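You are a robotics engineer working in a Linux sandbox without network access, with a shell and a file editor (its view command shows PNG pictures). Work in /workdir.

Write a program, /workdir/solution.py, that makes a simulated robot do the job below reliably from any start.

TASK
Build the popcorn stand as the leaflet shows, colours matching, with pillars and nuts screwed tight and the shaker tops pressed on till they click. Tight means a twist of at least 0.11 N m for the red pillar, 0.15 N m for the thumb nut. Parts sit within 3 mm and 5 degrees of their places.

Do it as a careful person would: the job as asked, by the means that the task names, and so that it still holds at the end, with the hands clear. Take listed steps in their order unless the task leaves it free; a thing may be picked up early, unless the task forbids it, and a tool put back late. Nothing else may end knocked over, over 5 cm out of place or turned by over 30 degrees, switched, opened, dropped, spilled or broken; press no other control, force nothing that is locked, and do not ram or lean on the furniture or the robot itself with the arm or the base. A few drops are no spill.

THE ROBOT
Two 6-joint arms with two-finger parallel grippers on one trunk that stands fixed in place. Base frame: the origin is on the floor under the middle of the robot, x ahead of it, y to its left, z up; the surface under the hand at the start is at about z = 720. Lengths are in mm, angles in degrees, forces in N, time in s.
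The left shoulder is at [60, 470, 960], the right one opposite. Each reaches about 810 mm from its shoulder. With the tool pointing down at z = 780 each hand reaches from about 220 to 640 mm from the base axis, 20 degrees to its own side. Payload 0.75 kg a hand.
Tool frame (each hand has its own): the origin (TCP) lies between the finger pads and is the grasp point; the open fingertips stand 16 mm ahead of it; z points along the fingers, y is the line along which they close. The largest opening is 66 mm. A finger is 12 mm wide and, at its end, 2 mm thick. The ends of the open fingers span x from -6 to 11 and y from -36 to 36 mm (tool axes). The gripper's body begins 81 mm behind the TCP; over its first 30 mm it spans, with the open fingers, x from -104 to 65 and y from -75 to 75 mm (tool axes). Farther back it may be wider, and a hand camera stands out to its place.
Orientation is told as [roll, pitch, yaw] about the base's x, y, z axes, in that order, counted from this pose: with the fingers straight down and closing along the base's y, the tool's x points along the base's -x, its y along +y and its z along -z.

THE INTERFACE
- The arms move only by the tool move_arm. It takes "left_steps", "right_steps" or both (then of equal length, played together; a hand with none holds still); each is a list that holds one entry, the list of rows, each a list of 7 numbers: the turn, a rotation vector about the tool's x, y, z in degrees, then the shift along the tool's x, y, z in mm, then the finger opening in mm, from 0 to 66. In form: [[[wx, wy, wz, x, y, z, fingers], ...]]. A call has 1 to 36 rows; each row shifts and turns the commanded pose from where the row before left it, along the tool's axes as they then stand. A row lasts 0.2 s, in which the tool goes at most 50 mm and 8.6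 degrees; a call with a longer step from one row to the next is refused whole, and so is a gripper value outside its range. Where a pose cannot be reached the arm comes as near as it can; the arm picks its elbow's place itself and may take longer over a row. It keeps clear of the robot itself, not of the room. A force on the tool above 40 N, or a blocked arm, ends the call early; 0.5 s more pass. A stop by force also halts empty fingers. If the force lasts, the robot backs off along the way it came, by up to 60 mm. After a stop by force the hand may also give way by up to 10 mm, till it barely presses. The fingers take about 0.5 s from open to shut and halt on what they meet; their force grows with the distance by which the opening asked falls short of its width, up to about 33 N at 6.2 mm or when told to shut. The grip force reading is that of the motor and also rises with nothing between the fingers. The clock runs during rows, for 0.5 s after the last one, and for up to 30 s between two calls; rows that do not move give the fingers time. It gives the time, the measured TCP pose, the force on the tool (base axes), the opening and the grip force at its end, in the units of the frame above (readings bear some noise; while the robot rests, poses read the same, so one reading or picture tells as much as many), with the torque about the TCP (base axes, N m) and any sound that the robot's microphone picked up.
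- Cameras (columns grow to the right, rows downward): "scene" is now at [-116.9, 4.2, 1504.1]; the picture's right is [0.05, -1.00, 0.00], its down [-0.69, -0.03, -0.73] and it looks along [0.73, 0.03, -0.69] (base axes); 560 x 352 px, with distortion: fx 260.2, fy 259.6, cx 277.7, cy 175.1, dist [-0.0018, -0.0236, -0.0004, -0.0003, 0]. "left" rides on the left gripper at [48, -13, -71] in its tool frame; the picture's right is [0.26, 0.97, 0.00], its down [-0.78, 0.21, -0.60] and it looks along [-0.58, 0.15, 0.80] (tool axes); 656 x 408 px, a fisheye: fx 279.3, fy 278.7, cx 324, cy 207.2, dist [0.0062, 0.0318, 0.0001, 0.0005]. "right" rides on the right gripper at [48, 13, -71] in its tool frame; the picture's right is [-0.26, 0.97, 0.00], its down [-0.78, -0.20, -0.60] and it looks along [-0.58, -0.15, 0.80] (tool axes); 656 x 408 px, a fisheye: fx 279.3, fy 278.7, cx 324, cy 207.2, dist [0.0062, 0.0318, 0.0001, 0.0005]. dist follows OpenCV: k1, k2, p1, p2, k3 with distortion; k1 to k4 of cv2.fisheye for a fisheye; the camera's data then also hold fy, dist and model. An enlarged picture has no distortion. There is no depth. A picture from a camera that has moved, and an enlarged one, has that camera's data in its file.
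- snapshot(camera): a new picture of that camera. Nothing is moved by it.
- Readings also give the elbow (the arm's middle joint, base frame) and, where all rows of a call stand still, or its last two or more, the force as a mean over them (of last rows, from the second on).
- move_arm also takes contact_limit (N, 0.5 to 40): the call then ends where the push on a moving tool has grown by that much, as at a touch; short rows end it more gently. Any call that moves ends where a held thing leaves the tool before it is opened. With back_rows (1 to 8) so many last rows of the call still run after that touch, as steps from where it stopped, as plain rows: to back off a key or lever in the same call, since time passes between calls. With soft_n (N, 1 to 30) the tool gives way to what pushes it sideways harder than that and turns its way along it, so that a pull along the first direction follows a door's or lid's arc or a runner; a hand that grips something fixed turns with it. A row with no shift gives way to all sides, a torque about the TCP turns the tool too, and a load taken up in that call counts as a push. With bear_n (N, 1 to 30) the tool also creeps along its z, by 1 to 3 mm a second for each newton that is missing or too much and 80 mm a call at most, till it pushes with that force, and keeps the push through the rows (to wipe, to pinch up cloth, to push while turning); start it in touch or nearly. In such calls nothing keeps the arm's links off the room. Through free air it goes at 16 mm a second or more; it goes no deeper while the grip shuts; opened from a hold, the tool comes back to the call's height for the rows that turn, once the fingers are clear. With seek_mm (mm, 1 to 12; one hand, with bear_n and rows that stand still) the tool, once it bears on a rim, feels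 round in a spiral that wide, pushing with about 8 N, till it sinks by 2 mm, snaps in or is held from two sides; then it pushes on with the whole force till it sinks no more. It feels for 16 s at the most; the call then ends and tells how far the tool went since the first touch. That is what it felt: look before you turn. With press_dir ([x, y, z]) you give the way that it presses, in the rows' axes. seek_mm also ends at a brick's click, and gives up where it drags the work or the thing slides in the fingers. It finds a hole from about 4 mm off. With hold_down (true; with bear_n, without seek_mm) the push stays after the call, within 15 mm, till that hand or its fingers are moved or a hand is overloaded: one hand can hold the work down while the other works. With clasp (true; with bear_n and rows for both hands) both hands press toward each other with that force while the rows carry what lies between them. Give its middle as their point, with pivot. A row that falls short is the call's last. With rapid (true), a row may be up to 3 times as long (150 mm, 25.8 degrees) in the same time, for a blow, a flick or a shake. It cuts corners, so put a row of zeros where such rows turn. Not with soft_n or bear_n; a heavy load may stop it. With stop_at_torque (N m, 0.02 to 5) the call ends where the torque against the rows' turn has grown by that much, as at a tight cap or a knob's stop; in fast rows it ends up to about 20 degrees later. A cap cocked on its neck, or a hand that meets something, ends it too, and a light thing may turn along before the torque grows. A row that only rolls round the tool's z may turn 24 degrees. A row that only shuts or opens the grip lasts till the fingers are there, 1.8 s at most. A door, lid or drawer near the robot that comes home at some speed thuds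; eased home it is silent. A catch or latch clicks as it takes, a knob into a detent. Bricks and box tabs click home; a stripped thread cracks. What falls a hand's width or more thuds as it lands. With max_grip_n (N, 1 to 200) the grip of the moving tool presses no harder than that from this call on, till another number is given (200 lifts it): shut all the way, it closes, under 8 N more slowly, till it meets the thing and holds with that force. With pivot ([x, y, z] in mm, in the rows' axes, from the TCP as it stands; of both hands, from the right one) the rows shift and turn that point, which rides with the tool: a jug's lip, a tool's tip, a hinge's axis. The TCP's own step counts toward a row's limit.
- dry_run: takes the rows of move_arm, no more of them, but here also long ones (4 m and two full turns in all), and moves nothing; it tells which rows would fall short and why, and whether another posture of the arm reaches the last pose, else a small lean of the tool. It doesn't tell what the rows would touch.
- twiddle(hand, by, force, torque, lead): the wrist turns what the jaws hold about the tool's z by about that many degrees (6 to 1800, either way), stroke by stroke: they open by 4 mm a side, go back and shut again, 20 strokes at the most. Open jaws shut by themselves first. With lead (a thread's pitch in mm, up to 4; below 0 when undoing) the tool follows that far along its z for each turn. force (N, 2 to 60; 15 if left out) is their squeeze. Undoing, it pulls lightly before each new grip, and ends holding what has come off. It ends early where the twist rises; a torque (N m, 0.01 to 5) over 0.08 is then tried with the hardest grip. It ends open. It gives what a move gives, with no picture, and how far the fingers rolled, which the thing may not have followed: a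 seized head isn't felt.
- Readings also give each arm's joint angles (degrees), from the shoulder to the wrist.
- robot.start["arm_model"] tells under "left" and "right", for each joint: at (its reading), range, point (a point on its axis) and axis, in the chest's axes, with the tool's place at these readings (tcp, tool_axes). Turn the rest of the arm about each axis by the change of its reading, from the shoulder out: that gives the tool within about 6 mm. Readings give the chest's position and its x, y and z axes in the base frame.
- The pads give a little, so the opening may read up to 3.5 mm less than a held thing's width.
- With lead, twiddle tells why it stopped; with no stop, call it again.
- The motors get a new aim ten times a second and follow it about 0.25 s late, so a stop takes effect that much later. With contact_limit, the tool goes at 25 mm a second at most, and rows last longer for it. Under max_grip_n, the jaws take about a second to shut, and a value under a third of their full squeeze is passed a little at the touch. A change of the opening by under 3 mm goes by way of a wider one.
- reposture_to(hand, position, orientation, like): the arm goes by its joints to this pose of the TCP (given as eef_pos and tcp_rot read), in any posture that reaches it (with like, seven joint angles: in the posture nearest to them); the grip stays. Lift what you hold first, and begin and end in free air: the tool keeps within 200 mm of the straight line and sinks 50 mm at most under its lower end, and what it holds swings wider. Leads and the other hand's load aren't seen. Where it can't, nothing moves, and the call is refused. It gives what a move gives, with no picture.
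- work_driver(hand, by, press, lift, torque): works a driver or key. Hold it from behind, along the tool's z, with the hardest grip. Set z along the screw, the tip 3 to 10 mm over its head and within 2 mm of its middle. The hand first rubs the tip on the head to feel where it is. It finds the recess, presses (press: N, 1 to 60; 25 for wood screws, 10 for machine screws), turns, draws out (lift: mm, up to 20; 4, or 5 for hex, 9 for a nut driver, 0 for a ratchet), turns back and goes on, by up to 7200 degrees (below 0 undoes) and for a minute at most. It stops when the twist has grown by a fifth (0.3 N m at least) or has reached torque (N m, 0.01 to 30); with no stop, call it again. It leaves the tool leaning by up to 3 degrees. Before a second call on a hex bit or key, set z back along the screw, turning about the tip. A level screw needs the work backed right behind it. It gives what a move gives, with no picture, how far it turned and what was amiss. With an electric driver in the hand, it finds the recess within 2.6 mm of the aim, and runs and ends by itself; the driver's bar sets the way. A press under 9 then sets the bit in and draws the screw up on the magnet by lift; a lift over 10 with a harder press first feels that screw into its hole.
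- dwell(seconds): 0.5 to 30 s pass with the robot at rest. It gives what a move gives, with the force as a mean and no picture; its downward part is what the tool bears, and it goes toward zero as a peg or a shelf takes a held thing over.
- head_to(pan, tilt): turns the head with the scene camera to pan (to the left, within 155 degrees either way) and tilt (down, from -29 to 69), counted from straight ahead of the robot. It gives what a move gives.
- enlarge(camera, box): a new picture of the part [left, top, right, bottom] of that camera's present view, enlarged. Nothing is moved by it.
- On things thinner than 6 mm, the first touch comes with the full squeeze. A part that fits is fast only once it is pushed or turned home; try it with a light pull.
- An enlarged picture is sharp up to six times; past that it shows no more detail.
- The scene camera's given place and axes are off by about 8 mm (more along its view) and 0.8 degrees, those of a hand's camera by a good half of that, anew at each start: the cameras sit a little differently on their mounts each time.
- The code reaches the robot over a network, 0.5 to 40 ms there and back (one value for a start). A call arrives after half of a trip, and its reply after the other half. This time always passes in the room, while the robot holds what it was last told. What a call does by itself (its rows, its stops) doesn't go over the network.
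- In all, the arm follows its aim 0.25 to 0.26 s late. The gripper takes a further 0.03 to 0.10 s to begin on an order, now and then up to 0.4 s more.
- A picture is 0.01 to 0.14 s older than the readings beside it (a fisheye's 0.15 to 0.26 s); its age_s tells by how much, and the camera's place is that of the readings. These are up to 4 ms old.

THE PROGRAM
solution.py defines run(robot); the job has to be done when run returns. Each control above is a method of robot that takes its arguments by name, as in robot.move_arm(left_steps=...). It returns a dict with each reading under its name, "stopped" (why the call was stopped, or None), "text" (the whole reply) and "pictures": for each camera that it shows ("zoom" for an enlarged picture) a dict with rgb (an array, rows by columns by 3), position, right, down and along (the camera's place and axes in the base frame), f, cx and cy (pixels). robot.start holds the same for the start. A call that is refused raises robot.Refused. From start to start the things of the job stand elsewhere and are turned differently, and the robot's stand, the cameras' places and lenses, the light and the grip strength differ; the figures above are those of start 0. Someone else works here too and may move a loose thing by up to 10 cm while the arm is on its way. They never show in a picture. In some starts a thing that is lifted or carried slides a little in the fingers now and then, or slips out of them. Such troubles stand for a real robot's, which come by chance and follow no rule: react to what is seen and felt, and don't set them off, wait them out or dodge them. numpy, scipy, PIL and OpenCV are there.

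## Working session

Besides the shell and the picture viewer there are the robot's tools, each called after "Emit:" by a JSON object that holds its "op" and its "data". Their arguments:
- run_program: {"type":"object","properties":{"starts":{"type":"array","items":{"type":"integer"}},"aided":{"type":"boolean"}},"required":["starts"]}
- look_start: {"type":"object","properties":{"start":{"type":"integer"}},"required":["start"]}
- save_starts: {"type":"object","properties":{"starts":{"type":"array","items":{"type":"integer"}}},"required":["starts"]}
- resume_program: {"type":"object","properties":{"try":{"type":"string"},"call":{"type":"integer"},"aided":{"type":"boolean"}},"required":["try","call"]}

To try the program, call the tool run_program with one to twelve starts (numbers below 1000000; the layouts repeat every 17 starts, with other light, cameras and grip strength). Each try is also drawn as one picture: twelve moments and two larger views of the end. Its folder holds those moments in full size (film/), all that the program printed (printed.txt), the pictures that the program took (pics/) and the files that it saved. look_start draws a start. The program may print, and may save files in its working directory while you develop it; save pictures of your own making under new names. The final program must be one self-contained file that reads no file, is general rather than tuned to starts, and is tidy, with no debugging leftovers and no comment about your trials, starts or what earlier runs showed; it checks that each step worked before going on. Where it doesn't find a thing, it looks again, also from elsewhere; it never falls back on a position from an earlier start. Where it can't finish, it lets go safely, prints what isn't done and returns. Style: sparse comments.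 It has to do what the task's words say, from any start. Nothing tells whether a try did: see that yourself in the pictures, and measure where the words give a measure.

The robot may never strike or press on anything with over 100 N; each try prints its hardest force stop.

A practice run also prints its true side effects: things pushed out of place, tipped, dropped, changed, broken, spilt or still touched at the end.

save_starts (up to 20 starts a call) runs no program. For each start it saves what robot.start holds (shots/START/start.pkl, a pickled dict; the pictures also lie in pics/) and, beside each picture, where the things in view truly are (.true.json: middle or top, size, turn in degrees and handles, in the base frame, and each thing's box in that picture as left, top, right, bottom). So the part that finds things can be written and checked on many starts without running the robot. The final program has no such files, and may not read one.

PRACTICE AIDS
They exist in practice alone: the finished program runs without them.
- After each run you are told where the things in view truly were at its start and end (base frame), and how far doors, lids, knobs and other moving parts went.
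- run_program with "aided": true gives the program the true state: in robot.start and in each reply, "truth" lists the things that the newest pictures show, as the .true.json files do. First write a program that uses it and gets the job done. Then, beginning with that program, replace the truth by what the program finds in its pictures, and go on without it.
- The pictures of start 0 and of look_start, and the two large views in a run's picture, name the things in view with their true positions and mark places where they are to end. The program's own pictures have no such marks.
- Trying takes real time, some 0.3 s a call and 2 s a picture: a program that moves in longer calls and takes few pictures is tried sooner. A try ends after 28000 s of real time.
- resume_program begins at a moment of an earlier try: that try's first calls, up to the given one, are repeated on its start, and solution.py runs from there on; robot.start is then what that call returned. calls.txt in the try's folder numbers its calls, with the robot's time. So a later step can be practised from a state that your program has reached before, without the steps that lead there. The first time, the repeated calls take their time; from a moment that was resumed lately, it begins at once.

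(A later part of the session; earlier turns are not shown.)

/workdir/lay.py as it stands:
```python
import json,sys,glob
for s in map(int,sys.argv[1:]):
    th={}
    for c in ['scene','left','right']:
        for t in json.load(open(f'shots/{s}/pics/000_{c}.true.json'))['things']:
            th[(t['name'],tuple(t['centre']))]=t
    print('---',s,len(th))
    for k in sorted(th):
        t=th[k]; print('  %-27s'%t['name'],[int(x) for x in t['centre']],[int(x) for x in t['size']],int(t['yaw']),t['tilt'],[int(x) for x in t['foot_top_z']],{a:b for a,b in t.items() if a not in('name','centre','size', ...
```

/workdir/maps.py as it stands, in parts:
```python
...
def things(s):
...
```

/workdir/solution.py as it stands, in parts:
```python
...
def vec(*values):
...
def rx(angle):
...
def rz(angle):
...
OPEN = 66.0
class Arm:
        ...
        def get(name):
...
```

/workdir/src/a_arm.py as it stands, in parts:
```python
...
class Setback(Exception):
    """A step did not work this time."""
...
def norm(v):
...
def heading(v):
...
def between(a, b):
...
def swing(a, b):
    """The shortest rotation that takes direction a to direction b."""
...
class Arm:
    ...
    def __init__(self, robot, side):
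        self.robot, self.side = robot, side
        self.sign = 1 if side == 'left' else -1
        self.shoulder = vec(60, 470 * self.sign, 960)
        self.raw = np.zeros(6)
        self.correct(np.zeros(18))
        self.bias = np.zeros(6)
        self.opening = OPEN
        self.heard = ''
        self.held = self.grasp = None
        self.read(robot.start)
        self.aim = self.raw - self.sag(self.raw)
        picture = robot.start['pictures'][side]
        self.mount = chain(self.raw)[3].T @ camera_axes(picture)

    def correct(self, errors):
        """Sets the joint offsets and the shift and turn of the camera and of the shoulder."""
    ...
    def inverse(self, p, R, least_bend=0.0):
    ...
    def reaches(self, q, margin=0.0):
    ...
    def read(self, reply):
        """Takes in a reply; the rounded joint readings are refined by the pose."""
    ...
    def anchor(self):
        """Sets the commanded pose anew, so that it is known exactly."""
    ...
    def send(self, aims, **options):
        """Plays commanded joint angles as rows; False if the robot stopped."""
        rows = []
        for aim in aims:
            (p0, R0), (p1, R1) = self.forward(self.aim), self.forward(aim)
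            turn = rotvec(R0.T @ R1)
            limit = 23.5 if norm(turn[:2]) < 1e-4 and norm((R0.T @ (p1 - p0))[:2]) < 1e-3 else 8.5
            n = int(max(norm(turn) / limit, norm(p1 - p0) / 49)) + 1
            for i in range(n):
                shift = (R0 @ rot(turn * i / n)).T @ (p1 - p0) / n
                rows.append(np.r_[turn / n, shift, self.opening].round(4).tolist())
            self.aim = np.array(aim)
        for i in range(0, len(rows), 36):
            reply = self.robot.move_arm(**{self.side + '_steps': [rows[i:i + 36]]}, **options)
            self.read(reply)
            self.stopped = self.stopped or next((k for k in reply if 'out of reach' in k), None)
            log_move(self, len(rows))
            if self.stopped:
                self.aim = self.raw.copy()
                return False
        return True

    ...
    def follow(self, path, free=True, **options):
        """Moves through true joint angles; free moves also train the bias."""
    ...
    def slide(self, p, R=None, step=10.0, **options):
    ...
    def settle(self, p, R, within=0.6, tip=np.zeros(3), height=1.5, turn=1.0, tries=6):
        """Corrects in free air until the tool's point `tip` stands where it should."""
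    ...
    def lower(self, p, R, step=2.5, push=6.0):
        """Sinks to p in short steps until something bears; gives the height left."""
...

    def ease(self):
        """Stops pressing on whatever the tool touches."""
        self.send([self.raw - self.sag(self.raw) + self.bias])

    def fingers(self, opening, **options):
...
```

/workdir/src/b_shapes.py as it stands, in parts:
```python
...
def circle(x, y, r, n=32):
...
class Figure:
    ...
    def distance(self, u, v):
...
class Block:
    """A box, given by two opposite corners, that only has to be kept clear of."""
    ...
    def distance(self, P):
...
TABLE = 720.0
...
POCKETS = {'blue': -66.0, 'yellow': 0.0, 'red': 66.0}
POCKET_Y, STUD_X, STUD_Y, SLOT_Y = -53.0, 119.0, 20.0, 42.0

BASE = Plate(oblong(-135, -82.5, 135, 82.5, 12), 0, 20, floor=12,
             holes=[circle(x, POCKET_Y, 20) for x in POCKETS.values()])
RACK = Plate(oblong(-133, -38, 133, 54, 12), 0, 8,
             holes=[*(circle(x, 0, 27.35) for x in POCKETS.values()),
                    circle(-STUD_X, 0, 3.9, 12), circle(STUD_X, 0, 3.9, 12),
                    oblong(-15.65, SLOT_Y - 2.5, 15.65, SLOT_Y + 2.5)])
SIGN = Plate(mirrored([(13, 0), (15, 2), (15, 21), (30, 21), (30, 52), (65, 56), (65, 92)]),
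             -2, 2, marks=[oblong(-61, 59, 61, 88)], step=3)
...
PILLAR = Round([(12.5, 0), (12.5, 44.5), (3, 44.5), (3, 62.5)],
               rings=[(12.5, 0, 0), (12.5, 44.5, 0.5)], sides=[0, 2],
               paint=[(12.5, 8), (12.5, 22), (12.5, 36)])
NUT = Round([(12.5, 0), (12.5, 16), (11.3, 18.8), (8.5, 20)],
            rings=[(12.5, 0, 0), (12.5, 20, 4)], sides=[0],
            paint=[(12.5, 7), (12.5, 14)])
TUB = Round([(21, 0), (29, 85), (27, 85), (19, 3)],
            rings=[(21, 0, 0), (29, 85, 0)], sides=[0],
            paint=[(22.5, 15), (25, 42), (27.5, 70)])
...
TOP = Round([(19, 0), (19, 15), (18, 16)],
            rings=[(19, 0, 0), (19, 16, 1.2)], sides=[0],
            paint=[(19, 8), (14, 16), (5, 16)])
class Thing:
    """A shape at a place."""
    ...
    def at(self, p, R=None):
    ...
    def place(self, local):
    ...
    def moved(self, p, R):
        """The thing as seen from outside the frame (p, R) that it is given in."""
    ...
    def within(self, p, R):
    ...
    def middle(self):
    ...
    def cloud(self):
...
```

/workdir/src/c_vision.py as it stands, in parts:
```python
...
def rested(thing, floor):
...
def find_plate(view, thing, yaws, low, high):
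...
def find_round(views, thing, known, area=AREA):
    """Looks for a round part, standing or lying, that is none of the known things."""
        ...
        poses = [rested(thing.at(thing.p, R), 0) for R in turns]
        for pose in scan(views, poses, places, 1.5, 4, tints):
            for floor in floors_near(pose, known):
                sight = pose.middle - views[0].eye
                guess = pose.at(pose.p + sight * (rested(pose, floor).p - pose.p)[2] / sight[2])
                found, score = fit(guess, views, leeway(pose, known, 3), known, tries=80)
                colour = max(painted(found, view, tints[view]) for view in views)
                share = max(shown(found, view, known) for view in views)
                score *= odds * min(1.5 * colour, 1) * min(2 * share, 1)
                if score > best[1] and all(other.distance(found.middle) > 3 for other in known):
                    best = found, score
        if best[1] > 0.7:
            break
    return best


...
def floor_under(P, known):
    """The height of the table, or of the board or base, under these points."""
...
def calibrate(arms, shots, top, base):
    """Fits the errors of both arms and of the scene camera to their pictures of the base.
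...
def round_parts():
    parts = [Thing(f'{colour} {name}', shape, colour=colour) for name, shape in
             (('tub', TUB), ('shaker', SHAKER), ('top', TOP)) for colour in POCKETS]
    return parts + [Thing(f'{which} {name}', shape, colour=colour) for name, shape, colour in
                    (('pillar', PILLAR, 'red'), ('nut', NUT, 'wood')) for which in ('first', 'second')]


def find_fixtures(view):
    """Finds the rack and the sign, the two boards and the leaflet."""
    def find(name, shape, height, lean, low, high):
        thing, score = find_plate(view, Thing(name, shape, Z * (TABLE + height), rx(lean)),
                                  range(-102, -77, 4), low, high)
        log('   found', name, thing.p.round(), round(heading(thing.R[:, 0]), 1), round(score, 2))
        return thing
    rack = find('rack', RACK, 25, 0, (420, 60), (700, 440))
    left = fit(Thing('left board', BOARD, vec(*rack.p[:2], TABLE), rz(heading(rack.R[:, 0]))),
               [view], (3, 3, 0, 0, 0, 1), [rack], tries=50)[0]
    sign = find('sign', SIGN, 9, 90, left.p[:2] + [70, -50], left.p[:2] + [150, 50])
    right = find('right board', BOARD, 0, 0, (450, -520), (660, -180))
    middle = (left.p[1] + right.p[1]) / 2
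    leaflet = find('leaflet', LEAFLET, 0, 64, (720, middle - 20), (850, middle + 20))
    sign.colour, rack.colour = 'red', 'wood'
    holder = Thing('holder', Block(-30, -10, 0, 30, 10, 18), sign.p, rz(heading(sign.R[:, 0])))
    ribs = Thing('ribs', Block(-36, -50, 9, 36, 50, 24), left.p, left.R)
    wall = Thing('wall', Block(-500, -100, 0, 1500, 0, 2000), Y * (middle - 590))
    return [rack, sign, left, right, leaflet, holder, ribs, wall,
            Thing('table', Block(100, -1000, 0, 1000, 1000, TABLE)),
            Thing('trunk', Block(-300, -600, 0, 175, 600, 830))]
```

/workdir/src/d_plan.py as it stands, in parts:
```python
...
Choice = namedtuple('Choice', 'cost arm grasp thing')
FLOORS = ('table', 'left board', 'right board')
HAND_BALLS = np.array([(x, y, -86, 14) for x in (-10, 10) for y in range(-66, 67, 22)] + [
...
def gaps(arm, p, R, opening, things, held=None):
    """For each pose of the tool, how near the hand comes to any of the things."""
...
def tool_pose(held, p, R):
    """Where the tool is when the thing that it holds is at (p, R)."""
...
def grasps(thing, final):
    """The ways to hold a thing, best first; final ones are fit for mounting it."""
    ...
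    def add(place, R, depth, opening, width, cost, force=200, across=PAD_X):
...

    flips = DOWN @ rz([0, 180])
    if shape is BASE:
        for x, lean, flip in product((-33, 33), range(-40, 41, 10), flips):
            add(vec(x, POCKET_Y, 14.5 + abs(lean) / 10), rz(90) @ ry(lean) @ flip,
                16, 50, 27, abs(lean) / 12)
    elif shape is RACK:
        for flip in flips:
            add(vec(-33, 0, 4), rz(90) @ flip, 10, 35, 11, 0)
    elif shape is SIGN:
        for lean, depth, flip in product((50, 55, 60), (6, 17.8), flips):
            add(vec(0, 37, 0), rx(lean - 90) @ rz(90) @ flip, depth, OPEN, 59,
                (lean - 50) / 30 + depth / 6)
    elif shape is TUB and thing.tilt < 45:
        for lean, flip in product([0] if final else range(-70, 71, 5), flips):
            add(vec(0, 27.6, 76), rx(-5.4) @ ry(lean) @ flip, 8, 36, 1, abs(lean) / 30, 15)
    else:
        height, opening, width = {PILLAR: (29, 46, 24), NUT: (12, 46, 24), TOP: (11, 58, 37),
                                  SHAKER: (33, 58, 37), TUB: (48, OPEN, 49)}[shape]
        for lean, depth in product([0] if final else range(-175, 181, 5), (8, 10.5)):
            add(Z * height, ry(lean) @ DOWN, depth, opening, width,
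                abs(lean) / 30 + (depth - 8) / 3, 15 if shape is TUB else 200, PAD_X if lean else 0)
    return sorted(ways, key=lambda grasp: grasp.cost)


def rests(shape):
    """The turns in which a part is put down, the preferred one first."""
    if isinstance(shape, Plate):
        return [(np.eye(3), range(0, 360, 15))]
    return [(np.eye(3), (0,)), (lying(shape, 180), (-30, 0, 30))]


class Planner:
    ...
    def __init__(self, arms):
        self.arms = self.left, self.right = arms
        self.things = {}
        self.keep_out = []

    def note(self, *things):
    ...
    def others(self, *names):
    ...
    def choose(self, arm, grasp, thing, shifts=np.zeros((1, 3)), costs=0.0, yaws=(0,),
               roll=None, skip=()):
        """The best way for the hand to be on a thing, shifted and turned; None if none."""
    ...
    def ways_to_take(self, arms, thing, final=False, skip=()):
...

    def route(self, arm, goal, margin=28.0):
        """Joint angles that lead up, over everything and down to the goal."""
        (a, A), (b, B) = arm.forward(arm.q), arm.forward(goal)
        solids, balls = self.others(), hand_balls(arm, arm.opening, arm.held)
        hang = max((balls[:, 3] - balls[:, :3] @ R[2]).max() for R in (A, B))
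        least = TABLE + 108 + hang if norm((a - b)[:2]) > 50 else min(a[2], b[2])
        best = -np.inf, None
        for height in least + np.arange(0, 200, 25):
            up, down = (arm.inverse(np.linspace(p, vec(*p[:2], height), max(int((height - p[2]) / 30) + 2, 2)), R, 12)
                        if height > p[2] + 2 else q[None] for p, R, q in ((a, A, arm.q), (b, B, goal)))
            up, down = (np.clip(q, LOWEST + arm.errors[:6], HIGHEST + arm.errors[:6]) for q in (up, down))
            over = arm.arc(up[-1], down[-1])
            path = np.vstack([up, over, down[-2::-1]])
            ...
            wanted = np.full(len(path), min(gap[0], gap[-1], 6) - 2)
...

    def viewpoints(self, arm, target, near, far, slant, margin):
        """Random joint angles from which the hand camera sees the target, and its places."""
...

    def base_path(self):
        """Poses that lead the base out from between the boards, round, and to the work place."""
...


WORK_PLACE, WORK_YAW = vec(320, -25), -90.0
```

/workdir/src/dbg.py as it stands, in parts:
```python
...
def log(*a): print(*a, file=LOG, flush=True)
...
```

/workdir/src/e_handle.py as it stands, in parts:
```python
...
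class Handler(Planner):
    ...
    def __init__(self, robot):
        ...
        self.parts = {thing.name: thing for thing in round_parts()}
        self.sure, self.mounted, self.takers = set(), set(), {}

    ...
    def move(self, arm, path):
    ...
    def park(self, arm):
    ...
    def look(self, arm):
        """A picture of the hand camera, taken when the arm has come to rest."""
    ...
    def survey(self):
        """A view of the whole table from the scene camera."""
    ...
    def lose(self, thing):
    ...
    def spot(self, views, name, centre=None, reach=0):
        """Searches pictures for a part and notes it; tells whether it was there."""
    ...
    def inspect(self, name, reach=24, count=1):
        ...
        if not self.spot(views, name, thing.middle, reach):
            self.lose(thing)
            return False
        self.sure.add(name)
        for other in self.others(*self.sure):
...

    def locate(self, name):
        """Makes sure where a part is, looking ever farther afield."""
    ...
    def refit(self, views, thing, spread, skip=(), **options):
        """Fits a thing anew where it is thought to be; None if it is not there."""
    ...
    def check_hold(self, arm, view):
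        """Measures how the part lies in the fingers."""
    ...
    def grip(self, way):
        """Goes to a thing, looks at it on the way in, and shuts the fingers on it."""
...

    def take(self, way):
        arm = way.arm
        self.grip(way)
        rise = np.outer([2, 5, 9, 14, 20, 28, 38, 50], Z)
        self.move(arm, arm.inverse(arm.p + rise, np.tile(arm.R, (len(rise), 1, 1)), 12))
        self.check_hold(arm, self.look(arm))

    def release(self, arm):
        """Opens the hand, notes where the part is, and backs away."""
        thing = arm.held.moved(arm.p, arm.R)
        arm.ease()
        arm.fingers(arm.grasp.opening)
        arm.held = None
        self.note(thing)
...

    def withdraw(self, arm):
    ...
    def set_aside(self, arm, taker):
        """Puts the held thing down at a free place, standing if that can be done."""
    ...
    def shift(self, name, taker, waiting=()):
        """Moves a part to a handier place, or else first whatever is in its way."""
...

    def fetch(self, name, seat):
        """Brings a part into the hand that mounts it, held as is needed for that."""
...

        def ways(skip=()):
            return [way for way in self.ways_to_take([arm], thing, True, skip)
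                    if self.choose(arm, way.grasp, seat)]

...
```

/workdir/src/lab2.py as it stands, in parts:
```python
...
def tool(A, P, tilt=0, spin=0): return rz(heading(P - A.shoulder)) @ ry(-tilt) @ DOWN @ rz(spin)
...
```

View /workdir/start0/pics/000_scene.png

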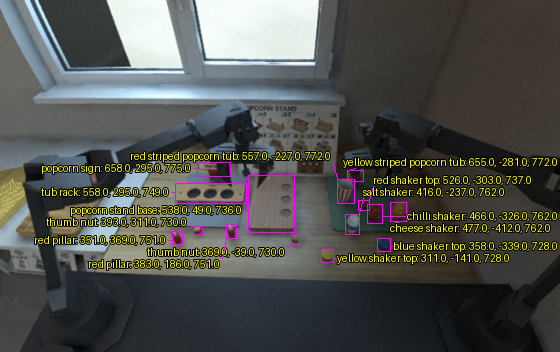

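```bash
cd /workdir && cat maps.py | head -40; cat tfind.py; cat tcal.py; python lay.py 0 | head -40; cat src/lab2.py
```

```text
import json,sys,cv2,numpy as np
def things(s):
    th={}
    for c in ['scene','left','right']:
        for t in json.load(open(f'shots/{s}/pics/000_{c}.true.json'))['things']:
            th[(t['name'],tuple(t['centre']))]=t
    return list(th.values())
def draw(s,k=.36):
    im=np.full((int(620*k),int(1300*k),3),235,np.uint8)
    P=lambda x,y:(int((650-y)*k),int((840-x)*k))
    for sy in(470,-470):
        cv2.circle(im,P(60,sy),int(597*k),(190,190,190),1)
    for t in sorted(things(s),key=lambda t:t['centre'][2]):
        n=t['name'];x,y,z=t['centre'];a,b,h=t['size']
        col=(200,80,0) if 'blue' in n or 'salt' in n else (0,190,220) if 'yellow' in n or 'cheese' in n else (0,0,200) if 'red' in n or 'chilli' in n else (70,110,150)
        if a>100:
            c,sn=np.cos(np.radians(t['yaw'])),np.sin(np.radians(t['yaw']))
            f=lambda u,v:P(x+c*u-sn*v,y+sn*u+c*v)
            cv2.polylines(im,[np.array([f(i*a/2,j*b/2) for i,j in((1,1),(-1,1),(-1,-1),(1,-1))])],True,col,1)
            if 'base' in n:
                for i in(-66,0,66): cv2.circle(im,f(i,-53),int(19*k),col,1)
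        else:
            cv2.circle(im,P(x,y),int(a/2*k),col,-1 if 'top' not in n else 2)
            if t['tilt']>5: cv2.putText(im,str(t['tilt']),P(x,y-25),0,.35,(0,0,0),1)
    cv2.putText(im,'L%d'%s,(3,14),0,.5,(0,0,0),1);cv2.rectangle(im,(0,0),(im.shape[1]-1,im.shape[0]-1),(0,0,0),1)
    return im
if __name__=='__main__':
    I=[draw(s) for s in range(18)]
    cv2.imwrite('v/maps.png',np.vstack([np.hstack(I[i:i+3]) for i in range(0,18,3)]))
from lib import *
def top_view(s):
    f='/tmp/top%d.pkl'%s
    if not os.path.exists(f):
        z=zooms(s);v=overhead(z);b=[x for x in true_things(s%17) if 'base' in x['name']][0];true=Thing('b',BASE,vec(*b['centre'][:2],720),rz(b['yaw']))
        seen,q=fit(true,[v],(8,8,8,.8,.8,.8),pivot=v.eye,tries=1000);M=true.R@seen.R.T
        for w in z: w.eye=true.place(seen.local(w.eye));w.R=M@w.R
        v=overhead(z);pickle.dump((dict(rgb=v.rgb,f=v.focus[0],cx=v.centre[0],cy=v.centre[1]),v.eye,v.R,v.rgb.sum(2)==0),open(f,'wb'))
    return View(*pickle.load(open(f,'rb')))
TN={'blue tub':'blue striped','red tub':'red striped','yellow tub':'yellow striped','blue shaker':'salt','yellow shaker':'cheese','red shaker':'chilli','blue top':'blue shaker top','red top':'red shaker top','yellow top':'yellow shaker top','red pillar':'pillar','wood nut':'nut'}
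def fixtures(v,s):
    b=[x for x in true_things(s%17) if 'base' in x['name']][0];base=Thing('b',BASE,vec(*b['centre'][:2],720),rz(b['yaw']))
    return [base]+find_fixtures(v)
if __name__=='__main__':
  for s in map(int,sys.argv[1:]):
    v=top_view(s);t=time.time();T=true_things(s%17);known=fixtures(v,s);t1=time.time();txt=''
    for thing in round_parts():
        f,q=find_round(v,thing,known);c=[x for x in T if TN[' '.join([f.colour,f.name.split()[-1]])] in x['name']]
        m=min(c,key=lambda x:norm(f.middle-x['centre'])) if c else dict(centre=0,tilt=0);d=norm(f.middle-m['centre'])
        txt+=' %.0f'%(q*100) if d<5 and abs(f.tilt-m['tilt'])<10 else ' [%s %.2f d%.0f t%.0f/%d @%d,%d]'%(f.name,q,d,f.tilt,m['tilt'],*f.middle[:2])
        if q>.4: known.append(f)
    print(s,'%d+%ds'%(t1-t,time.time()-t1),txt,flush=True)
    im=v.rgb.copy()
    for k in known: draw(im,v,k)
    cv2.imwrite('/tmp/f%d.png'%s,im[...,::-1])
from lib import *
for s in map(int,sys.argv[1:]):
    D=pickle.load(open('runs/025_start%d/d.pkl'%s,'rb'));rob=types.SimpleNamespace(start=D['start'])
    arms=[Arm(rob,'left'),Arm(rob,'right')];v=overhead([sview(c) for c in D['zooms']])
    base=Thing('base',BASE,*pickle.load(open('/tmp/plates%d.pkl'%s,'rb'))[0]);shots=[];t=time.time()
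    for side,raw,c,_ in D['cal']:
        A=arms[side=='right'];A.raw=raw;A.update();shots.append((A,raw,hand_view(A,c)))
    base,e,sc=calibrate(arms,shots,v,base);b=[x for x in D['truth'] if 'base' in x['name']][0]
    print(s,round(time.time()-t),sc,base.p,heading(base.R[:,0]).round(2),b['centre'],b['yaw'])
    ims=[]
    for side,raw,c,_ in D['cal'][::9]:
        A=arms[side=='right'];A.raw=raw;A.update();w=hand_view(A,c)
        im=np.uint8(w.rgb*w.mask[...,None]+(1-w.mask[...,None])*(w.rgb*.7+[70,0,70]));draw(im,w,base);ims.append(im)
    if s==46: show([i[80:330,100:560] for i in ims],2,1.2)
--- 0 16
  blue shaker top             [358, -339, 728] [38, 38, 16] -114 0 [720, 736] 
  blue striped popcorn tub    [726, -474, 744] [58, 58, 85] -147 85 [700, 789] 
  cheese shaker               [477, -412, 762] [38, 38, 66] 116 0 [729, 795] 
  chilli shaker               [466, -326, 762] [38, 38, 66] 165 0 [729, 795] 
  popcorn sign                [658, 295, 775] [130, 4, 92] -90 2 [729, 821] 
  popcorn stand base          [538, 49, 736] [270, 165, 31] 1 0 [720, 751] 
  red pillar                  [351, 369, 751] [25, 25, 62] -157 0 [720, 782] 
  red pillar                  [383, 186, 751] [25, 25, 62] -100 0 [720, 782] 
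  red shaker top              [526, -303, 737] [38, 38, 16] -15 0 [729, 745] 
  red striped popcorn tub     [557, -227, 772] [58, 58, 85] 54 0 [729, 814] 
  salt shaker                 [416, -237, 762] [38, 38, 66] -173 0 [729, 795] 
  thumb nut                   [369, -39, 730] [25, 25, 20] 14 0 [720, 740] 
  thumb nut                   [393, 311, 730] [25, 25, 20] 114 0 [720, 740] 
  tub rack                    [558, 295, 749] [266, 92, 8] -90 0 [745, 753] 
  yellow shaker top           [311, -141, 728] [38, 38, 16] -127 0 [720, 736] 
  yellow striped popcorn tub  [655, -281, 772] [58, 58, 85] 4 0 [729, 814] 

def arms(robot):
    if 'pictures' not in robot.start or 'left' not in robot.start['pictures'] or 'right' not in robot.start['pictures']:
        robot.start['pictures'] = {s: robot.snapshot(camera=s)['pictures'][s] for s in ('left', 'right')}
    L, R = Arm(robot, 'left'), Arm(robot, 'right')
    L.errors[:] = [-.85, .14, -.25, 2.03, -.19, -.11, -3.95, 1.44, 1.36, -.28, -.07, 0]
    R.errors[:] = [1.27, .18, .01, -3.7, -.5, -.68, -1.09, -1.01, 0, .22, .05, 0]
    for A in (L, R): A.update(); A.anchor()
    return L, R
def to(A, p, R, g=None):
    if g is not None: A.opening = g
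    A.follow(A.arc(A.q, A.inverse(p, R)))
def park(A): to(A, vec(250, 430 * A.sign, 1080), DOWN, 66)
def tool(A, P, tilt=0, spin=0): return rz(heading(P - A.shoulder)) @ ry(-tilt) @ DOWN @ rz(spin)
def zoom(A, box=(174, 0, 474, 300)): return A.robot.enlarge(camera=A.side, box=list(box))['pictures']['zoom']
def near(A, name, p): return min(truths(A, name), key=lambda t: norm(vec(*t['centre'])[:2] - p[:2]))
def take(A, p, R, g, up=880, **kw):
    to(A, vec(*(p - 40 * R[:, 2])[:2], up), R, g); A.slide(p - 40 * R[:, 2], R, 30); A.slide(p, R, 10); A.settle(p, R, 1); A.fingers(0, **kw)
    A.slide(vec(p[0], p[1], up), R, 25)
def take(A, p, R, g, up=880, **kw):
    to(A, vec(*(p - 40 * R[:, 2])[:2], up), R, g); A.slide(p - 40 * R[:, 2], R, 30); A.settle(p - 40 * R[:, 2], R, 1.5, height=4); A.slide(p+2*Z, R, 10); A.settle(p, R, .7); A.fingers(0, **kw)
    e = A.R.T @ (p - A.p); e[1] = 0
    A.slide(vec(p[0], p[1], up), R, 25); return e
def let(A, g, up=880):
    A.opening = g; A.follow([A.q] * 3, free=False); A.slide(A.p - 25 * A.R[:, 2], step=10); A.slide(vec(*A.p[:2], up), step=30)
def insert(A, p, R, e, depth, up=880):
    p = p - R @ e
    to(A, vec(*p[:2], up), R); A.slide(p + 10 * Z, R, 25)
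    for d in [(0, 0), (0, 0), (1.5, 0), (0, 1.5), (-1.5, 0), (0, -1.5), (2,2), (-2,2), (-2,-2), (2,-2)]:
        P = p + vec(*d, 0); log('try', d, P)
        A.slide(P + 3 * Z, R, 3); A.settle(P + 3 * Z, R, .7, turn=.4)
        if A.lower(P - min(depth, 7) * Z, R) < min(depth, 7) - 3.5 or depth < 3: break
    if depth > 7: A.lower(vec(*A.p[:2], p[2] - depth), R, 5, 5)
def screw(A, g=36):
    total = 0; hot = 0
    for k in range(9):
        while A.q[5] < 140:
            a = min(168 - A.q[5], 45 if total > 900 else 160); A.roll(a, a / 360); total += a
            hot = hot + 1 if A.torque[2] > .11 else 0
            if hot >= 2: log('TIGHT', total); return
        A.fingers(g); A.roll(-165 - A.q[5]); A.fingers(0)
def ease(A):
    A.send([A.raw - A.sag(A.raw) + A.bias])
def let(A, g, up=880):
    ease(A); A.fingers(g); A.slide(A.p - 25 * A.R[:, 2], step=10); A.slide(vec(*A.p[:2], up), step=30)
def screw(A, g=36, hots=3):
    total = 0; hot = 0; p0 = A.p.copy()
    for k in range(8):
        while A.q[5] < 140:
            a = min(168 - A.q[5], 23 if hot else 45 if total > 600 else 160); A.roll(a, a / 360); total += a
            hot = hot + 1 if A.torque[2] > .11 else 0
            if hot >= hots: log('TIGHT', total); return
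        ease(A); A.fingers(g); A.roll(-165 - A.q[5]); A.fingers(0); A.follow([A.inverse(A.p - Z, swing(A.R[:, 2], -Z) @ A.R)], free=False); truth(A, 'nut')
def screw(A, g=36):
    total = 0
    for k in range(12):
        q6 = A.q[5]; a = 135 - q6
        ok = A.roll(a, a / 360, stop_at_torque=.12); total += A.q[5] - q6
        if not ok or A.torque[2] > .15: log('TIGHT', total); return
        p = A.p.copy(); R = swing(A.R[:, 2], -Z) @ A.R @ rz(-270)
        ease(A); A.fingers(g); A.roll(-270); A.settle(p, R, .6, height=.8); A.fingers(0); truth(A, 'nut')
```

```bash
cd /workdir && export OMP_NUM_THREADS=1 OPENBLAS_NUM_THREADS=1 && sed -i 's/for k in known: draw(im,v,k)/for k in known:\n        if not isinstance(k.shape,Block): draw(im,v,k)/' tfind.py && (python tfind.py 34 35 36 37 38 39 40 41 42 > /tmp/a.txt 2>&1 & python tfind.py 43 44 45 46 47 48 49 50 > /tmp/b.txt 2>&1; wait); grep -v found /tmp/a.txt /tmp/b.txt | cut -c1-420
```

```text
/tmp/a.txt:Traceback (most recent call last):
/tmp/a.txt:  File "/workdir/tfind.py", line 18, in <module>
/tmp/a.txt:    f,q=find_round(v,thing,known);c=[x for x in T if TN[' '.join([f.colour,f.name.split()[-1]])] in x['name']]
/tmp/a.txt:        ~~~~~~~~~~^^^^^^^^^^^^^^^
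/tmp/a.txt:  File "/workdir/src/c_vision.py", line 285, in find_round
/tmp/a.txt:    for view in views:
/tmp/a.txt:                ^^^^^
/tmp/a.txt:TypeError: 'View' object is not iterable
/tmp/b.txt:Traceback (most recent call last):
/tmp/b.txt:  File "/workdir/tfind.py", line 18, in <module>
/tmp/b.txt:    f,q=find_round(v,thing,known);c=[x for x in T if TN[' '.join([f.colour,f.name.split()[-1]])] in x['name']]
/tmp/b.txt:        ~~~~~~~~~~^^^^^^^^^^^^^^^
/tmp/b.txt:  File "/workdir/src/c_vision.py", line 285, in find_round
/tmp/b.txt:    for view in views:
/tmp/b.txt:                ^^^^^
/tmp/b.txt:TypeError: 'View' object is not iterable
```

```bash
cd /workdir && export OMP_NUM_THREADS=1 OPENBLAS_NUM_THREADS=1 && sed -i 's/find_round(v,thing,known)/find_round([v],thing,known)/' tfind.py && (python tfind.py 34 35 36 37 38 39 40 41 42 > /tmp/a.txt 2>&1 & python tfind.py 43 44 45 46 47 48 49 50 > /tmp/b.txt 2>&1; wait); grep -hv found /tmp/a.txt /tmp/b.txt | cut -c1-420
```

```text
34 1+20s  51 [yellow tub 0.69 d17 t1/0 @667,-285] 81 [blue shaker 0.70 d13 t2/0 @424,-240] [yellow shaker 0.68 d8 t2/0 @483,-414] 59 84 90 75 79 73 95 94
35 1+12s  74 90 88 68 [yellow shaker 0.66 d16 t1/0 @511,-426] [red shaker 0.71 d14 t2/0 @513,-197] 66 86 [red top 0.86 d8 t22/18 @403,-228] 83 55 98 96
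36 1+15s  69 78 83 [blue shaker 0.81 d15 t1/0 @678,-429] 70 69 91 [yellow top 0.47 d3 t136/0 @553,-191] 91 74 74 99 90
37 1+29s  81 82 86 60 63 59 88 92 [red top 0.59 d4 t35/22 @417,-430] 81 55 97 [second nut 0.51 d639 t90/0 @769,-81]
38 1+30s  [blue tub 0.32 d5 t85/85 @598,-494] 65 74 35 61 71 86 70 74 77 65 95 [second nut 0.51 d369 t90/0 @770,-141]
39 1+13s  89 82 73 50 59 59 73 57 79 80 70 97 90
40 1+19s  89 [yellow tub 0.77 d6 t1/0 @303,-351] [red tub 0.79 d14 t1/0 @490,-424] 58 64 58 64 85 88 [first pillar 0.83 d12 t1/0 @485,177] 73 95 [second nut 0.51 d672 t90/0 @771,-111]
41 0+8s  89 87 80 44 67 [red shaker 0.73 d13 t1/0 @589,-189] 75 79 72 86 64 98 93
42 0+8s  83 91 90 62 69 66 [blue top 0.20 d1075 t6/0 @674,-395] [yellow top 0.88 d6 t0/0 @593,-202] 70 [first pillar 0.89 d19 t1/0 @467,428] 71 97 93
43 1+15s  [blue tub 0.90 d10 t1/0 @504,-395] 87 81 57 63 54 [blue top 0.88 d7 t39/0 @450,-145] 95 73 [first pillar 0.79 d11 t1/0 @435,426] 61 95 90
44 1+16s  86 80 68 62 63 49 [blue top 0.81 d9 t20/18 @567,-450] 76 70 80 76 93 90
45 1+18s  79 78 83 66 70 66 83 59 63 59 58 93 91
46 1+29s  85 59 52 65 60 66 95 79 66 63 57 95 95
47 1+16s  92 73 83 60 48 [red shaker 0.60 d5 t1/0 @765,-282] 86 65 [red top 0.56 d6 t0/0 @569,-517] 76 72 98 97
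48 1+14s  83 77 74 60 52 [red shaker 0.59 d5 t1/0 @460,-210] 85 52 77 76 51 97 89
49 1+9s  92 75 71 64 73 [red shaker 0.61 d15 t2/0 @625,-289] 79 91 84 [first pillar 0.85 d8 t1/0 @436,162] 81 98 94
50 0+13s  40 82 78 72 59 66 [blue top 0.77 d5 t0/0 @608,-356] 60 85 [first pillar 0.79 d20 t2/0 @483,418] 48 [first nut 0.90 d5 t29/31 @405,161] 75
```

```bash
cd /workdir
python - <<'E'
import re
def sub(f,a,b,n=1):
    s=open(f).read(); assert a in s,(f,a); open(f,'w').write(s.replace(a,b,n))
c='src/c_vision.py'
sub(c,"""                score *= odds * min(1.5 * colour, 1) * min(2 * share, 1)
""","""                sunk = (floor_under(found.cloud, known) - found.cloud[:, 2] > 4).mean()
                score *= odds * min(1.5 * colour, 1) * min(2 * share, 1) * (1 - sunk)
""")
sub(c,"""    return parts + [Thing(f'{which} {name}', shape, colour=colour) for name, shape, colour in
                    (('pillar', PILLAR, 'red'), ('nut', NUT, 'wood')) for which in ('first', 'second')]""",
"""    return parts + [Thing(f'{side} {name}', shape, colour=colour) for name, shape, colour in
                    (('pillar', PILLAR, 'red'), ('nut', NUT, 'wood')) for side in STUDS]""")
sub(c,"""Block(-36, -50, 9, 36, 50, 24), left.p, left.R)
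""","""Block(-36, -50, 9, 36, 50, 20), left.p, left.R)
    prop = Thing('prop', Block(-210, 30, 0, 210, 200, 60), leaflet.p, rz(heading(leaflet.R[:, 0])))
""")
sub(c,"holder, ribs, wall,","holder, ribs, prop, wall,")
b='src/b_shapes.py'
sub(b,"POCKET_Y, STUD_X, STUD_Y, SLOT_Y = -53.0, 119.0, 20.0, 42.0","STUDS = {'left': -119.0, 'right': 119.0}\nPOCKET_Y, STUD_Y, SLOT_Y = -53.0, 20.0, 42.0")
sub(b,"circle(-STUD_X, 0, 3.9, 12), circle(STUD_X, 0, 3.9, 12),","*(circle(x, 0, 3.9, 12) for x in STUDS.values()),")
d='src/d_plan.py'
sub(d,"rz(90) @ flip, 10, 35, 11, 0)","rz(90) @ flip, 12, 35, 11, 0)")
sub(d,"SHAKER: (33, 58, 37)","SHAKER: (37, 58, 37)")
sub(d,"\n\nWORK_PLACE, WORK_YAW = vec(320, -25), -90.0\n","")
sub(d,"FLOORS = (","WORK_PLACE, WORK_YAW = vec(320, -25), -90.0\nFLOORS = (")
E
cat > ed.py <<'E'
def sub(f,a,b,n=1):
    import glob
    f=glob.glob('/workdir/src/%s_*.py'%f)[0] if len(f)==1 else f
    s=open(f).read(); assert a in s,(f,a); assert n!=1 or s.count(a)==1,('many',a); open(f,'w').write(s.replace(a,b))
def swap(f,name,new):
    "replace def name (function or method) by new text"
    import glob,re
    f=glob.glob('/workdir/src/%s_*.py'%f)[0]; s=open(f).read()
    m=re.search(r'^( *)def %s\('%name,s,re.M); ind=len(m.group(1))
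    e=re.search(r'\n+(?= {0,%d}[^ \n]|\Z)'%ind,s[m.end():]); end=m.end()+e.start()
    open(f,'w').write(s[:m.start()]+new.strip('\n')+s[end:] if new else s[:m.start()].rstrip('\n')+s[end:])
E
cat > src/f_build.py <<'E'


# ---------------------------------------------------------------- building

# A part meets its stud or hole `entry` above its place and sinks freely to `rest` above it.
Seat = namedtuple('Seat', 'place side guide entry rest')
SEATS = {
    **{f'{s} pillar': Seat(vec(x, STUD_Y, 20), s, 'base', 11, 4.2) for s, x in STUDS.items()},
    'rack': Seat(vec(0, STUD_Y, 64.5), 'left', 'base', 18, 0),
    **{f'{s} nut': Seat(vec(x, STUD_Y, 72.5), s, 'rack', 10, 6) for s, x in STUDS.items()},
    'sign': Seat(vec(0, STUD_Y + SLOT_Y, 51.5), 'left', 'rack', 21, 0),
    **{f'{c} tub': Seat(vec(x, STUD_Y, 20), 'right', 'rack', 53, 0) for c, x in POCKETS.items()},
    **{f'{c} shaker': Seat(vec(x, POCKET_Y, 12), 'right', 'base', 8, 0) for c, x in POCKETS.items()},
    **{f'{c} top': Seat(vec(x, POCKET_Y, 68), 'right', 'base', 10, 0) for c, x in POCKETS.items()}}
TIGHT = {PILLAR: 0.11, NUT: 0.15}
WORK_ZONE = Block(-160, -130, 0, 160, 100, 100)


class Builder(Handler):
    """Carries out the leaflet's steps."""

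    def __init__(self, robot):
        super().__init__(robot)
        self.takers = {name: getattr(self, seat.side) for name, seat in SEATS.items()}

    def get_bearings(self):
        """Finds everything, and calibrates the arms and cameras on the base."""
        for arm in self.arms:
            arm.anchor()
        top = self.survey()
        base, score = find_plate(top, Thing('base', BASE, TABLE * Z), range(0, 360, 4),
                                 (290, -260), (660, 200))
        log('   found base', base.p, heading(base.R[:, 0]), score)
        if score < SEEN:
            raise Setback('the base is nowhere to be seen')
        self.note(base, *find_fixtures(top))
        shots = []
        for arm in self.arms:
            for q in self.varied_views(arm, base.middle, 9):
                self.go(arm, q, 60)
                view = self.look(arm)
                shots.append((arm, arm.raw, view))
        base, error, scores = calibrate(self.arms, shots, top, base)
        log_calibration(self, shots, top, base, scores)
        if np.median(scores.reshape(2, -1), axis=1).min() < 0.55:
            for arm in self.arms:
                arm.correct(np.zeros(18))
            raise Setback('the cameras could not be calibrated')
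        self.scene_error = error
        self.note(base, *find_fixtures(top))
        self.sure.add('base')
        for name in self.parts:
            self.spot([top], name)
        for kind in ('pillar', 'nut'):
            pair = [self.things.pop(name) for name in list(self.things) if name.endswith(kind)]
            for side, thing in zip(STUDS, sorted(pair, key=lambda thing: -thing.p[1])):
                thing.name = f'{side} {kind}'
                self.note(thing)

    def seat(self, name):
        """A part as it sits on the finished stand."""
        base, thing = self.things['base'], self.things.get(name) or self.parts[name]
        return thing.at(SEATS[name].place, rx(90 * (thing.shape is SIGN))).moved(base.p, base.R)

    def note_stand(self, base):
        self.note(base.at(vec(*base.p[:2], TABLE), rz(heading(base.R[:, 0]))))
        self.note(*map(self.seat, self.mounted))

    def place_base(self, slack=1.0):
        """Slides the base to where both arms reach it, clearing its way first."""
        for _ in range(20):
            self.note_stand(self.locate('base'))
            path = self.base_path()
            zone = Thing('zone', WORK_ZONE, path[-1].p, path[-1].R)
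            there = (norm(path[0].p - path[-1].p) < 12 * slack
                     and between(path[0].R[:, 0], path[-1].R[:, 0]) < 3 * slack)
            self.keep_out = [zone] if there else [zone, *path[:2:-2]]
            blockers = [thing for thing in self.others(*self.mounted) if isinstance(thing.shape, Round)
                        and min(pose.distance(thing.cloud).min() for pose in self.keep_out) < 18]
            if there and (slack > 1 or not blockers):
                return
            if blockers:
                name = min(blockers, key=lambda thing: thing.middle[0]).name
                self.shift(name, self.takers[name])
            else:
                self.drag(path)
        raise Setback('the base does not come to its place')

    def drag(self, path):
        """Slides the base along as much of the path as one grip allows."""
        way, count = self.way_to_drag(path)
        log('  drag', way.arm.side, count, 'of', len(path))
        arm = way.arm
        self.grip(way)
        q = np.array([arm.inverse(*tool_pose(arm.held, pose.p, pose.R)) for pose in path[1:count]])
        going, ahead = arm.follow(q, free=False), 0
        for _ in range(2):
            ahead = ahead + np.clip(0.7 * (q[-1] - arm.q), -4, 4)
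            going = going and arm.follow([q[-1] + ahead], free=False)
        self.release(arm)

    def sight(self, arm, name):
        """Takes a picture and gives a part's seat as it shows there."""
        view, seat, guide = self.look(arm), self.seat(name), self.things[SEATS[name].guide]
        if arm.held:
            self.check_hold(arm, view)
        found = self.refit([view], guide, (2.5, 2.5, 1, 0.3, 0.3, 1), pivot=seat.p)
        if not found:
            self.sure.discard('base')
            raise Setback('the stand is no longer where it was')
        self.note_stand(self.things['base'].within(guide.p, guide.R).moved(found.p, found.R))
        return seat.within(guide.p, guide.R).moved(found.p, found.R), view

    def aim(self, arm, name):
        """The pose of the tool in which the part that it holds is on its seat."""
        seat, _ = self.sight(arm, name)
        R = arm.R @ arm.held.R
        turn = seat.R if isinstance(seat.shape, Plate) else swing(R[:, 2], seat.R[:, 2]) @ R
        return tool_pose(arm.held, seat.p, turn)

    def insert(self, arm, name):
        """Brings the held part over its seat and tries until it goes on or in."""
        shape, (_, _, _, entry, rest) = arm.held.shape, SEATS[name]
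        way = self.choose(arm, snug(arm.grasp._replace(held=arm.held)), self.seat(name),
                          roll=-135 if shape in TIGHT else None, skip=self.supports(name))
        if not way:
            raise Setback(f'the {name} cannot be mounted as it is held')
        p, R = tool_pose(arm.held, way.thing.p, way.thing.R)
        self.go(arm, arm.inverse(p + (entry + 22) * Z, R))
        p, R = self.aim(arm, name)
        scatter = self.things['base'].R * ([0.3, 0.7, 0] if shape is SIGN else [0.8, 0.8, 0])
        drop = min(entry - rest, 10)
        for attempt in range(12):
            arm.slide(p + (entry + 4) * Z, R, 6)
            p, R = self.aim(arm, name)
            p = p + scatter @ rz(137.5 * attempt)[:, 1] * np.sqrt(attempt)
            log('  insert', name, attempt, p)
            arm.settle(p + (entry + 2) * Z, R, 1.2 if shape is TUB else 0.5, arm.held.p, 1,
                       0.2 if shape is RACK else 1)
            if arm.lower(p + (entry - drop - 2) * Z, R, push=9 if shape is TOP else 4) < 2 + drop / 2:
                return
        raise Setback(f'the {name} does not go into its place')

    @staticmethod
    def supports(name):
        return ['base', 'rack', name.replace('top', 'shaker')][:3 if 'shaker' not in name else 1]

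    def push_home(self, arm, name):
        p, R = arm.p, arm.R
        left = (arm.held.moved(p, R).p - self.seat(name).p)[2]
        arm.lower(p - (left + 4) * Z, R, 4, {TOP: 10, SIGN: 7}.get(arm.held.shape, 4))
        self.release(arm, snug(arm.grasp).opening)

    def screw(self, arm, name):
        """Turns the held part home, stroke by stroke."""
        wanted, opening = TIGHT[arm.held.shape], snug(arm.grasp).opening
        self.note(arm.held.moved(arm.p, arm.R))
        arm.held, stiff = None, False
        for _ in range(14):
            turn = 135 - arm.q[5]
            if not stiff and turn > 10:
                stiff = not arm.roll(turn, turn / 360, stop_at_torque=0.12) or arm.twist() > 0.11
            twists = []
            while stiff and arm.q[5] < 160:
                arm.roll(4)
                twists.append(arm.twist())
                slipping = len(twists) > 14 and np.median(twists[-5:]) > wanted + 0.04
                if slipping or min(twists[-2:]) > wanted + 0.09:
                    log('  tight', name, vec(*twists))
                    arm.ease()
                    arm.fingers(opening)
                    return self.withdraw(arm)
                stiff = len(twists) < 5 or max(twists[-3:]) > 0.08
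            if arm.width < arm.grasp.width - 5:
                break
            p, R = arm.p, swing(arm.R[:, 2], -Z) @ arm.R @ rz(-135 - arm.q[5])
            arm.ease()
            arm.fingers(opening)
            arm.roll(-135 - arm.q[5])
            arm.settle(p, R, height=0.8, turn=5)
            arm.fingers(0)
        raise Setback(f'the {name} does not get tight')

    def confirm(self, arm, name):
        """Looks whether a part sits in its place."""
        seat, view = self.sight(arm, name)
        found = self.refit([view], seat, (0.7, 0.7, 3, 2, 2, 0.3))
        if not found:
            self.lose(seat)
            raise Setback(f'the {name} is not in its place')
        self.note(found)
        log('  confirm', name, found.middle - seat.middle, between(found.R[:, 2], seat.R[:, 2]).round(1))
        if norm(found.middle - seat.middle) > 2.5 or between(found.R[:, 2], seat.R[:, 2]) > 4:
            raise Setback(f'the {name} does not sit right')

    def mount(self, name):
        self.place_base(2.5)
        arm, seat, thing = self.takers[name], self.seat(name), self.locate(name)
        off = thing.p - seat.p
        if norm(off[:2]) < 6 and abs(off[2]) < SEATS[name].entry - 1:
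            self.grip(self.way_to_regrip(arm, thing, self.supports(name)))
        else:
            self.fetch(name, seat, self.supports(name))
            self.insert(arm, name)
        (self.screw if thing.shape in TIGHT else self.push_home)(arm, name)
        self.confirm(arm, name)
        self.mounted.add(name)
        self.sure.add(name)

    def recover(self):
        """Frees the hands after a setback."""
        for arm in self.arms:
            if arm.held and not self.still_holds(arm):
                thing = arm.held.moved(arm.p, arm.R)
                self.lose(rested(thing, TABLE))
                self.sure &= self.mounted
                arm.held = None
            if arm.held:
                self.lift(arm)
                self.set_aside(arm, self.takers[arm.held.name])
            elif arm.opening < OPEN:
                arm.ease()
                arm.fingers(max(arm.opening, arm.width + 12))
                self.withdraw(arm)
            arm.anchor()

    def persist(self, step, *arguments):
        for tries_left in reversed(range(6)):
            try:
                log('STEP', step.__name__, *arguments)
                return step(*arguments)
            except (Setback, self.robot.Refused) as setback:
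                log_setback(self, setback)
                if not tries_left:
                    raise
                with suppress(Setback, self.robot.Refused):
                    self.recover()

    def build(self):
        self.persist(self.get_bearings)
        self.persist(self.place_base)
        for name in SEATS:
            self.persist(self.mount, name)


def run(robot):
    builder = Builder(robot)
    try:
        builder.build()
    except (Setback, robot.Refused) as setback:
        missing = ', '.join(name for name in SEATS if name not in builder.mounted)
        print(f'Stopped because {setback}. Not mounted: {missing}.')
        with suppress(Setback, robot.Refused):
            builder.recover()
    for arm in builder.arms:
        with suppress(Setback, robot.Refused):
            builder.park(arm)
E
python - <<'E'
from ed import *
sub('a',"""    def ease(self):""","""    def twist(self):
        \"\"\"The torque against a tightening turn of the tool.\"\"\"
        return -self.torque @ self.R[:, 2]

    def ease(self):""")
sub('a',"""            if self.stopped:
                self.aim""","""            if self.stopped:
                self.slipped = 'left the tool' in self.stopped
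                self.aim""")
sub('a',"""        self.held = self.grasp = None
""","""        self.held = self.grasp = None
        self.slipped = False
""")
sub('d',"""def rests(shape):""","""def snug(grasp):
    \"\"\"The same grasp with the fingers opening only a little.\"\"\"
    return grasp._replace(opening=min(grasp.opening, grasp.width + 12))


def rests(shape):""")
sub('d',"""    def route(self""","""    def way_to_regrip(self, arm, thing, skip):
        ways = [self.choose(arm, snug(grasp), thing, skip=skip) for grasp in grasps(thing, True)]
        if not any(ways):
            raise Setback(f'the {thing.name} cannot be gripped again')
        return min(filter(None, ways), key=lambda way: way.cost)

    def way_to_drag(self, path):
        \"\"\"The grip that takes the base farthest along the path, and how many poses that is.\"\"\"
        poses = np.array([base.p for base in path]), np.array([base.R for base in path])
        options = []
        for way in self.ways_to_take(self.arms, path[0]):
            p, R = tool_pose(way.grasp.held, *poses)
            q = way.arm.inverse(p, R)
            solids = self.others('base', *FLOORS, *self.mounted)
            fine = way.arm.reaches(q, 3) & (gaps(way.arm, p, R, way.grasp.opening, solids) > 10)
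            options.append((way, 1 + np.cumprod(fine[1:] & (abs(np.diff(q, axis=0)).max(1) < 20)).sum()))
        options = [option for option in options if option[1] > 1]
        if not options:
            raise Setback('the base cannot be reached')
        return max(options, key=lambda option: option[1] + 5 * (option[1] == len(path)) - option[0].cost)

    def route(self""")
sub('d',"""    def base_path(self):""","""    def varied_views(self, arm, target, count):
        \"\"\"A round of viewpoints that differ as much as they can in every joint.\"\"\"
        q, _ = self.viewpoints(arm, target, 230, 480, 0.5, 70)
        spaced = q / [12, 15, 25, 25, 25, 70]
        picked = [norm(spaced - spaced.mean(0)).argmin()]
        while len(picked) < count:
            picked.append(norm(spaced[:, None] - spaced[picked]).min(1).argmax())
        return sorted(q[picked], key=lambda q: q[5])

    def base_path(self):""")
sub('d',"""        self.keep_out = []
""","""        self.mounted, self.keep_out = set(), []
""")
sub('e',"self.sure, self.mounted, self.takers = set(), set(), {}","self.sure, self.takers = set(), {}")
swap('e','take','''
    def take(self, way):
        self.grip(way)
        self.lift(way.arm)
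        self.check_hold(way.arm, self.look(way.arm))

    def lift(self, arm):
        rise = np.outer([2, 5, 9, 14, 20, 28, 38, 50], Z)
        self.move(arm, arm.inverse(arm.p + rise, np.tile(arm.R, (len(rise), 1, 1)), 12))

    def still_holds(self, arm):
        return not arm.slipped and abs(arm.width - arm.grasp.width) < 8
''')
sub('e',"""    def release(self, arm):""","""    def release(self, arm, opening=None):""")
sub('e',"""        arm.fingers(arm.grasp.opening)
        arm.held = None""","""        arm.fingers(opening or arm.grasp.opening)
        arm.held = None""")
sub('e',"""        self.lose(thing)

    def take""","""        arm.slipped = False
        self.lose(thing)

    def take""")
sub('e',"def fetch(self, name, seat):","def fetch(self, name, seat, supports):")
sub('e',"if self.choose(arm, way.grasp, seat)]","if self.choose(arm, snug(way.grasp), seat, skip=supports)]")
E
grep -n "T \[" runs/022_start12/log.txt | tail -8 | cut -c1-200; ls runs/025_start46 runs/025_start46/pics | head -50; head -12 runs/025_start46/calls.txt | cut -c1-150; cat runs/025_start46/pics/*left.json | head -c 900
```

```text
175:    . l roll<run 1 t 471.8 p [354.4 106.6 810.5] z [0.1 0.2] q6 43 F [-3.9  5.7  0.1] T [-0.15 -0.01  0.35] w 22.8 32.3  
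176:    . l roll<run 1 t 472.6 p [355.1 107.3 810.4] z [0.1 0.3] q6 47 F [-4.2  5.3 -0.4] T [-0.2   0.    0.36] w 23.2 32.6  
177:    . l roll<run 1 t 473.3 p [356.7 107.3 810.5] z [0.5 0.3] q6 51 F [ 2.2  0.3 -0.6] T [0.13 0.33 0.33] w 23.4 32.2  
178:    . l ease<let 1 t 474.0 p [356.2 107.4 810.6] z [0.4 0.3] q6 51 F [ 1.5 -1.1 -6.1] T [-0.04 -0.04 -0.17] w 23.4 31.8  
179:    . l fingers<let 2 t 475.2 p [356.  107.4 811.1] z [0.3 0.4] q6 50 F [ 0.8  0.1 -4.7] T [-0.12 -0.19 -0.02] w 50.4 0.1  
180:    . l slide<let 3 t 476.3 p [357.  104.1 845.1] z [ 0.8 -0.1] q6 49 F [ 0.3 -0.3 -4.1] T [-0.13 -0.12 -0.02] w 50.4 0.0  
181:    . l slide<let 2 t 477.3 p [357.9 103.1 885.6] z [ 1.2 -0.6] q6 48 F [ 0.3 -0.3 -4.5] T [-0.13 -0.05  0.  ] w 50.4 0.0  
182:    . l to<park 14 t 480.6 p [ 242.5  430.2 1078.7] z [ 0.8 -1. ] q6 -13 F [ 4.9 -0.4  2.7] T [-0.08 -0.15  0.06] w 66.0 0.1  
runs/025_start46:
calls.txt
d.pkl
film
film.png
log.txt
pics
printed.txt
solution.py

runs/025_start46/pics:
000_left.json
000_left.png
000_right.json
000_right.png
000_scene.json
000_scene.png
007_scene.json
007_scene.png
008_zoom.json
008_zoom.png
009_zoom.json
009_zoom.png
010_zoom.json
010_zoom.png
011_zoom.json
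011_zoom.png
012_zoom.json
012_zoom.png
013_zoom.json
013_zoom.png
014_zoom.json
014_zoom.png
015_zoom.json
015_zoom.png
016_zoom.json
016_zoom.png
017_zoom.json
017_zoom.png
018_zoom.json
018_zoom.png
019_zoom.json
019_zoom.png
020_zoom.json
020_zoom.png
023_left.json
023_left.png
025_left.json
025_left.png
028_left.json
1 0.8 s reposture_to
2 3.3 s move_arm
3 4.0 s reposture_to
4 5.9 s move_arm
5 7.1 s head_to
6 7.1 s snapshot
7 7.2 s enlarge
8 7.2 s enlarge
9 7.3 s enlarge
10 7.3 s enlarge
11 7.3 s enlarge
12 7.3 s enlarge
{"position": [283.8, 107.5, 1062.4], "right": [-0.2546, 0.9669, 0.0159], "down": [0.7818, 0.1961, 0.5919], "along": [0.5692, 0.1632, -0.8058], "f": 279.3, "cx": 324.0, "cy": 207.2, "fy": 278.7, "dist": [0.0062, 0.0318, 0.0001, 0.0005], "model": "fisheye", "age_s": 0.215}{"position": [194.7, -21.4, 962.1], "right": [-0.3786, 0.5513, -0.7435], "down": [0.1608, 0.8303, 0.5337], "along": [0.9115, 0.0825, -0.403], "f": 279.3, "cx": 324.0, "cy": 207.2, "fy": 278.7, "dist": [0.0062, 0.0318, 0.0001, 0.0005], "model": "fisheye", "age_s": 0.234}{"position": [282.1, -122.7, 970.4], "right": [-0.8975, 0.1011, -0.4293], "down": [-0.2264, 0.7298, 0.6451], "along": [0.3785, 0.6762, -0.6321], "f": 279.3, "cx": 324.0, "cy": 207.2, "fy": 278.7, "dist": [0.0062, 0.0318, 0.0001, 0.0005], "model": "fisheye", "age_s": 0.23}{"position": [592.2, 121.7, 1017.5], "right": [-0.5994, -0.4704, 0.6476], "down": [-0.4
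```

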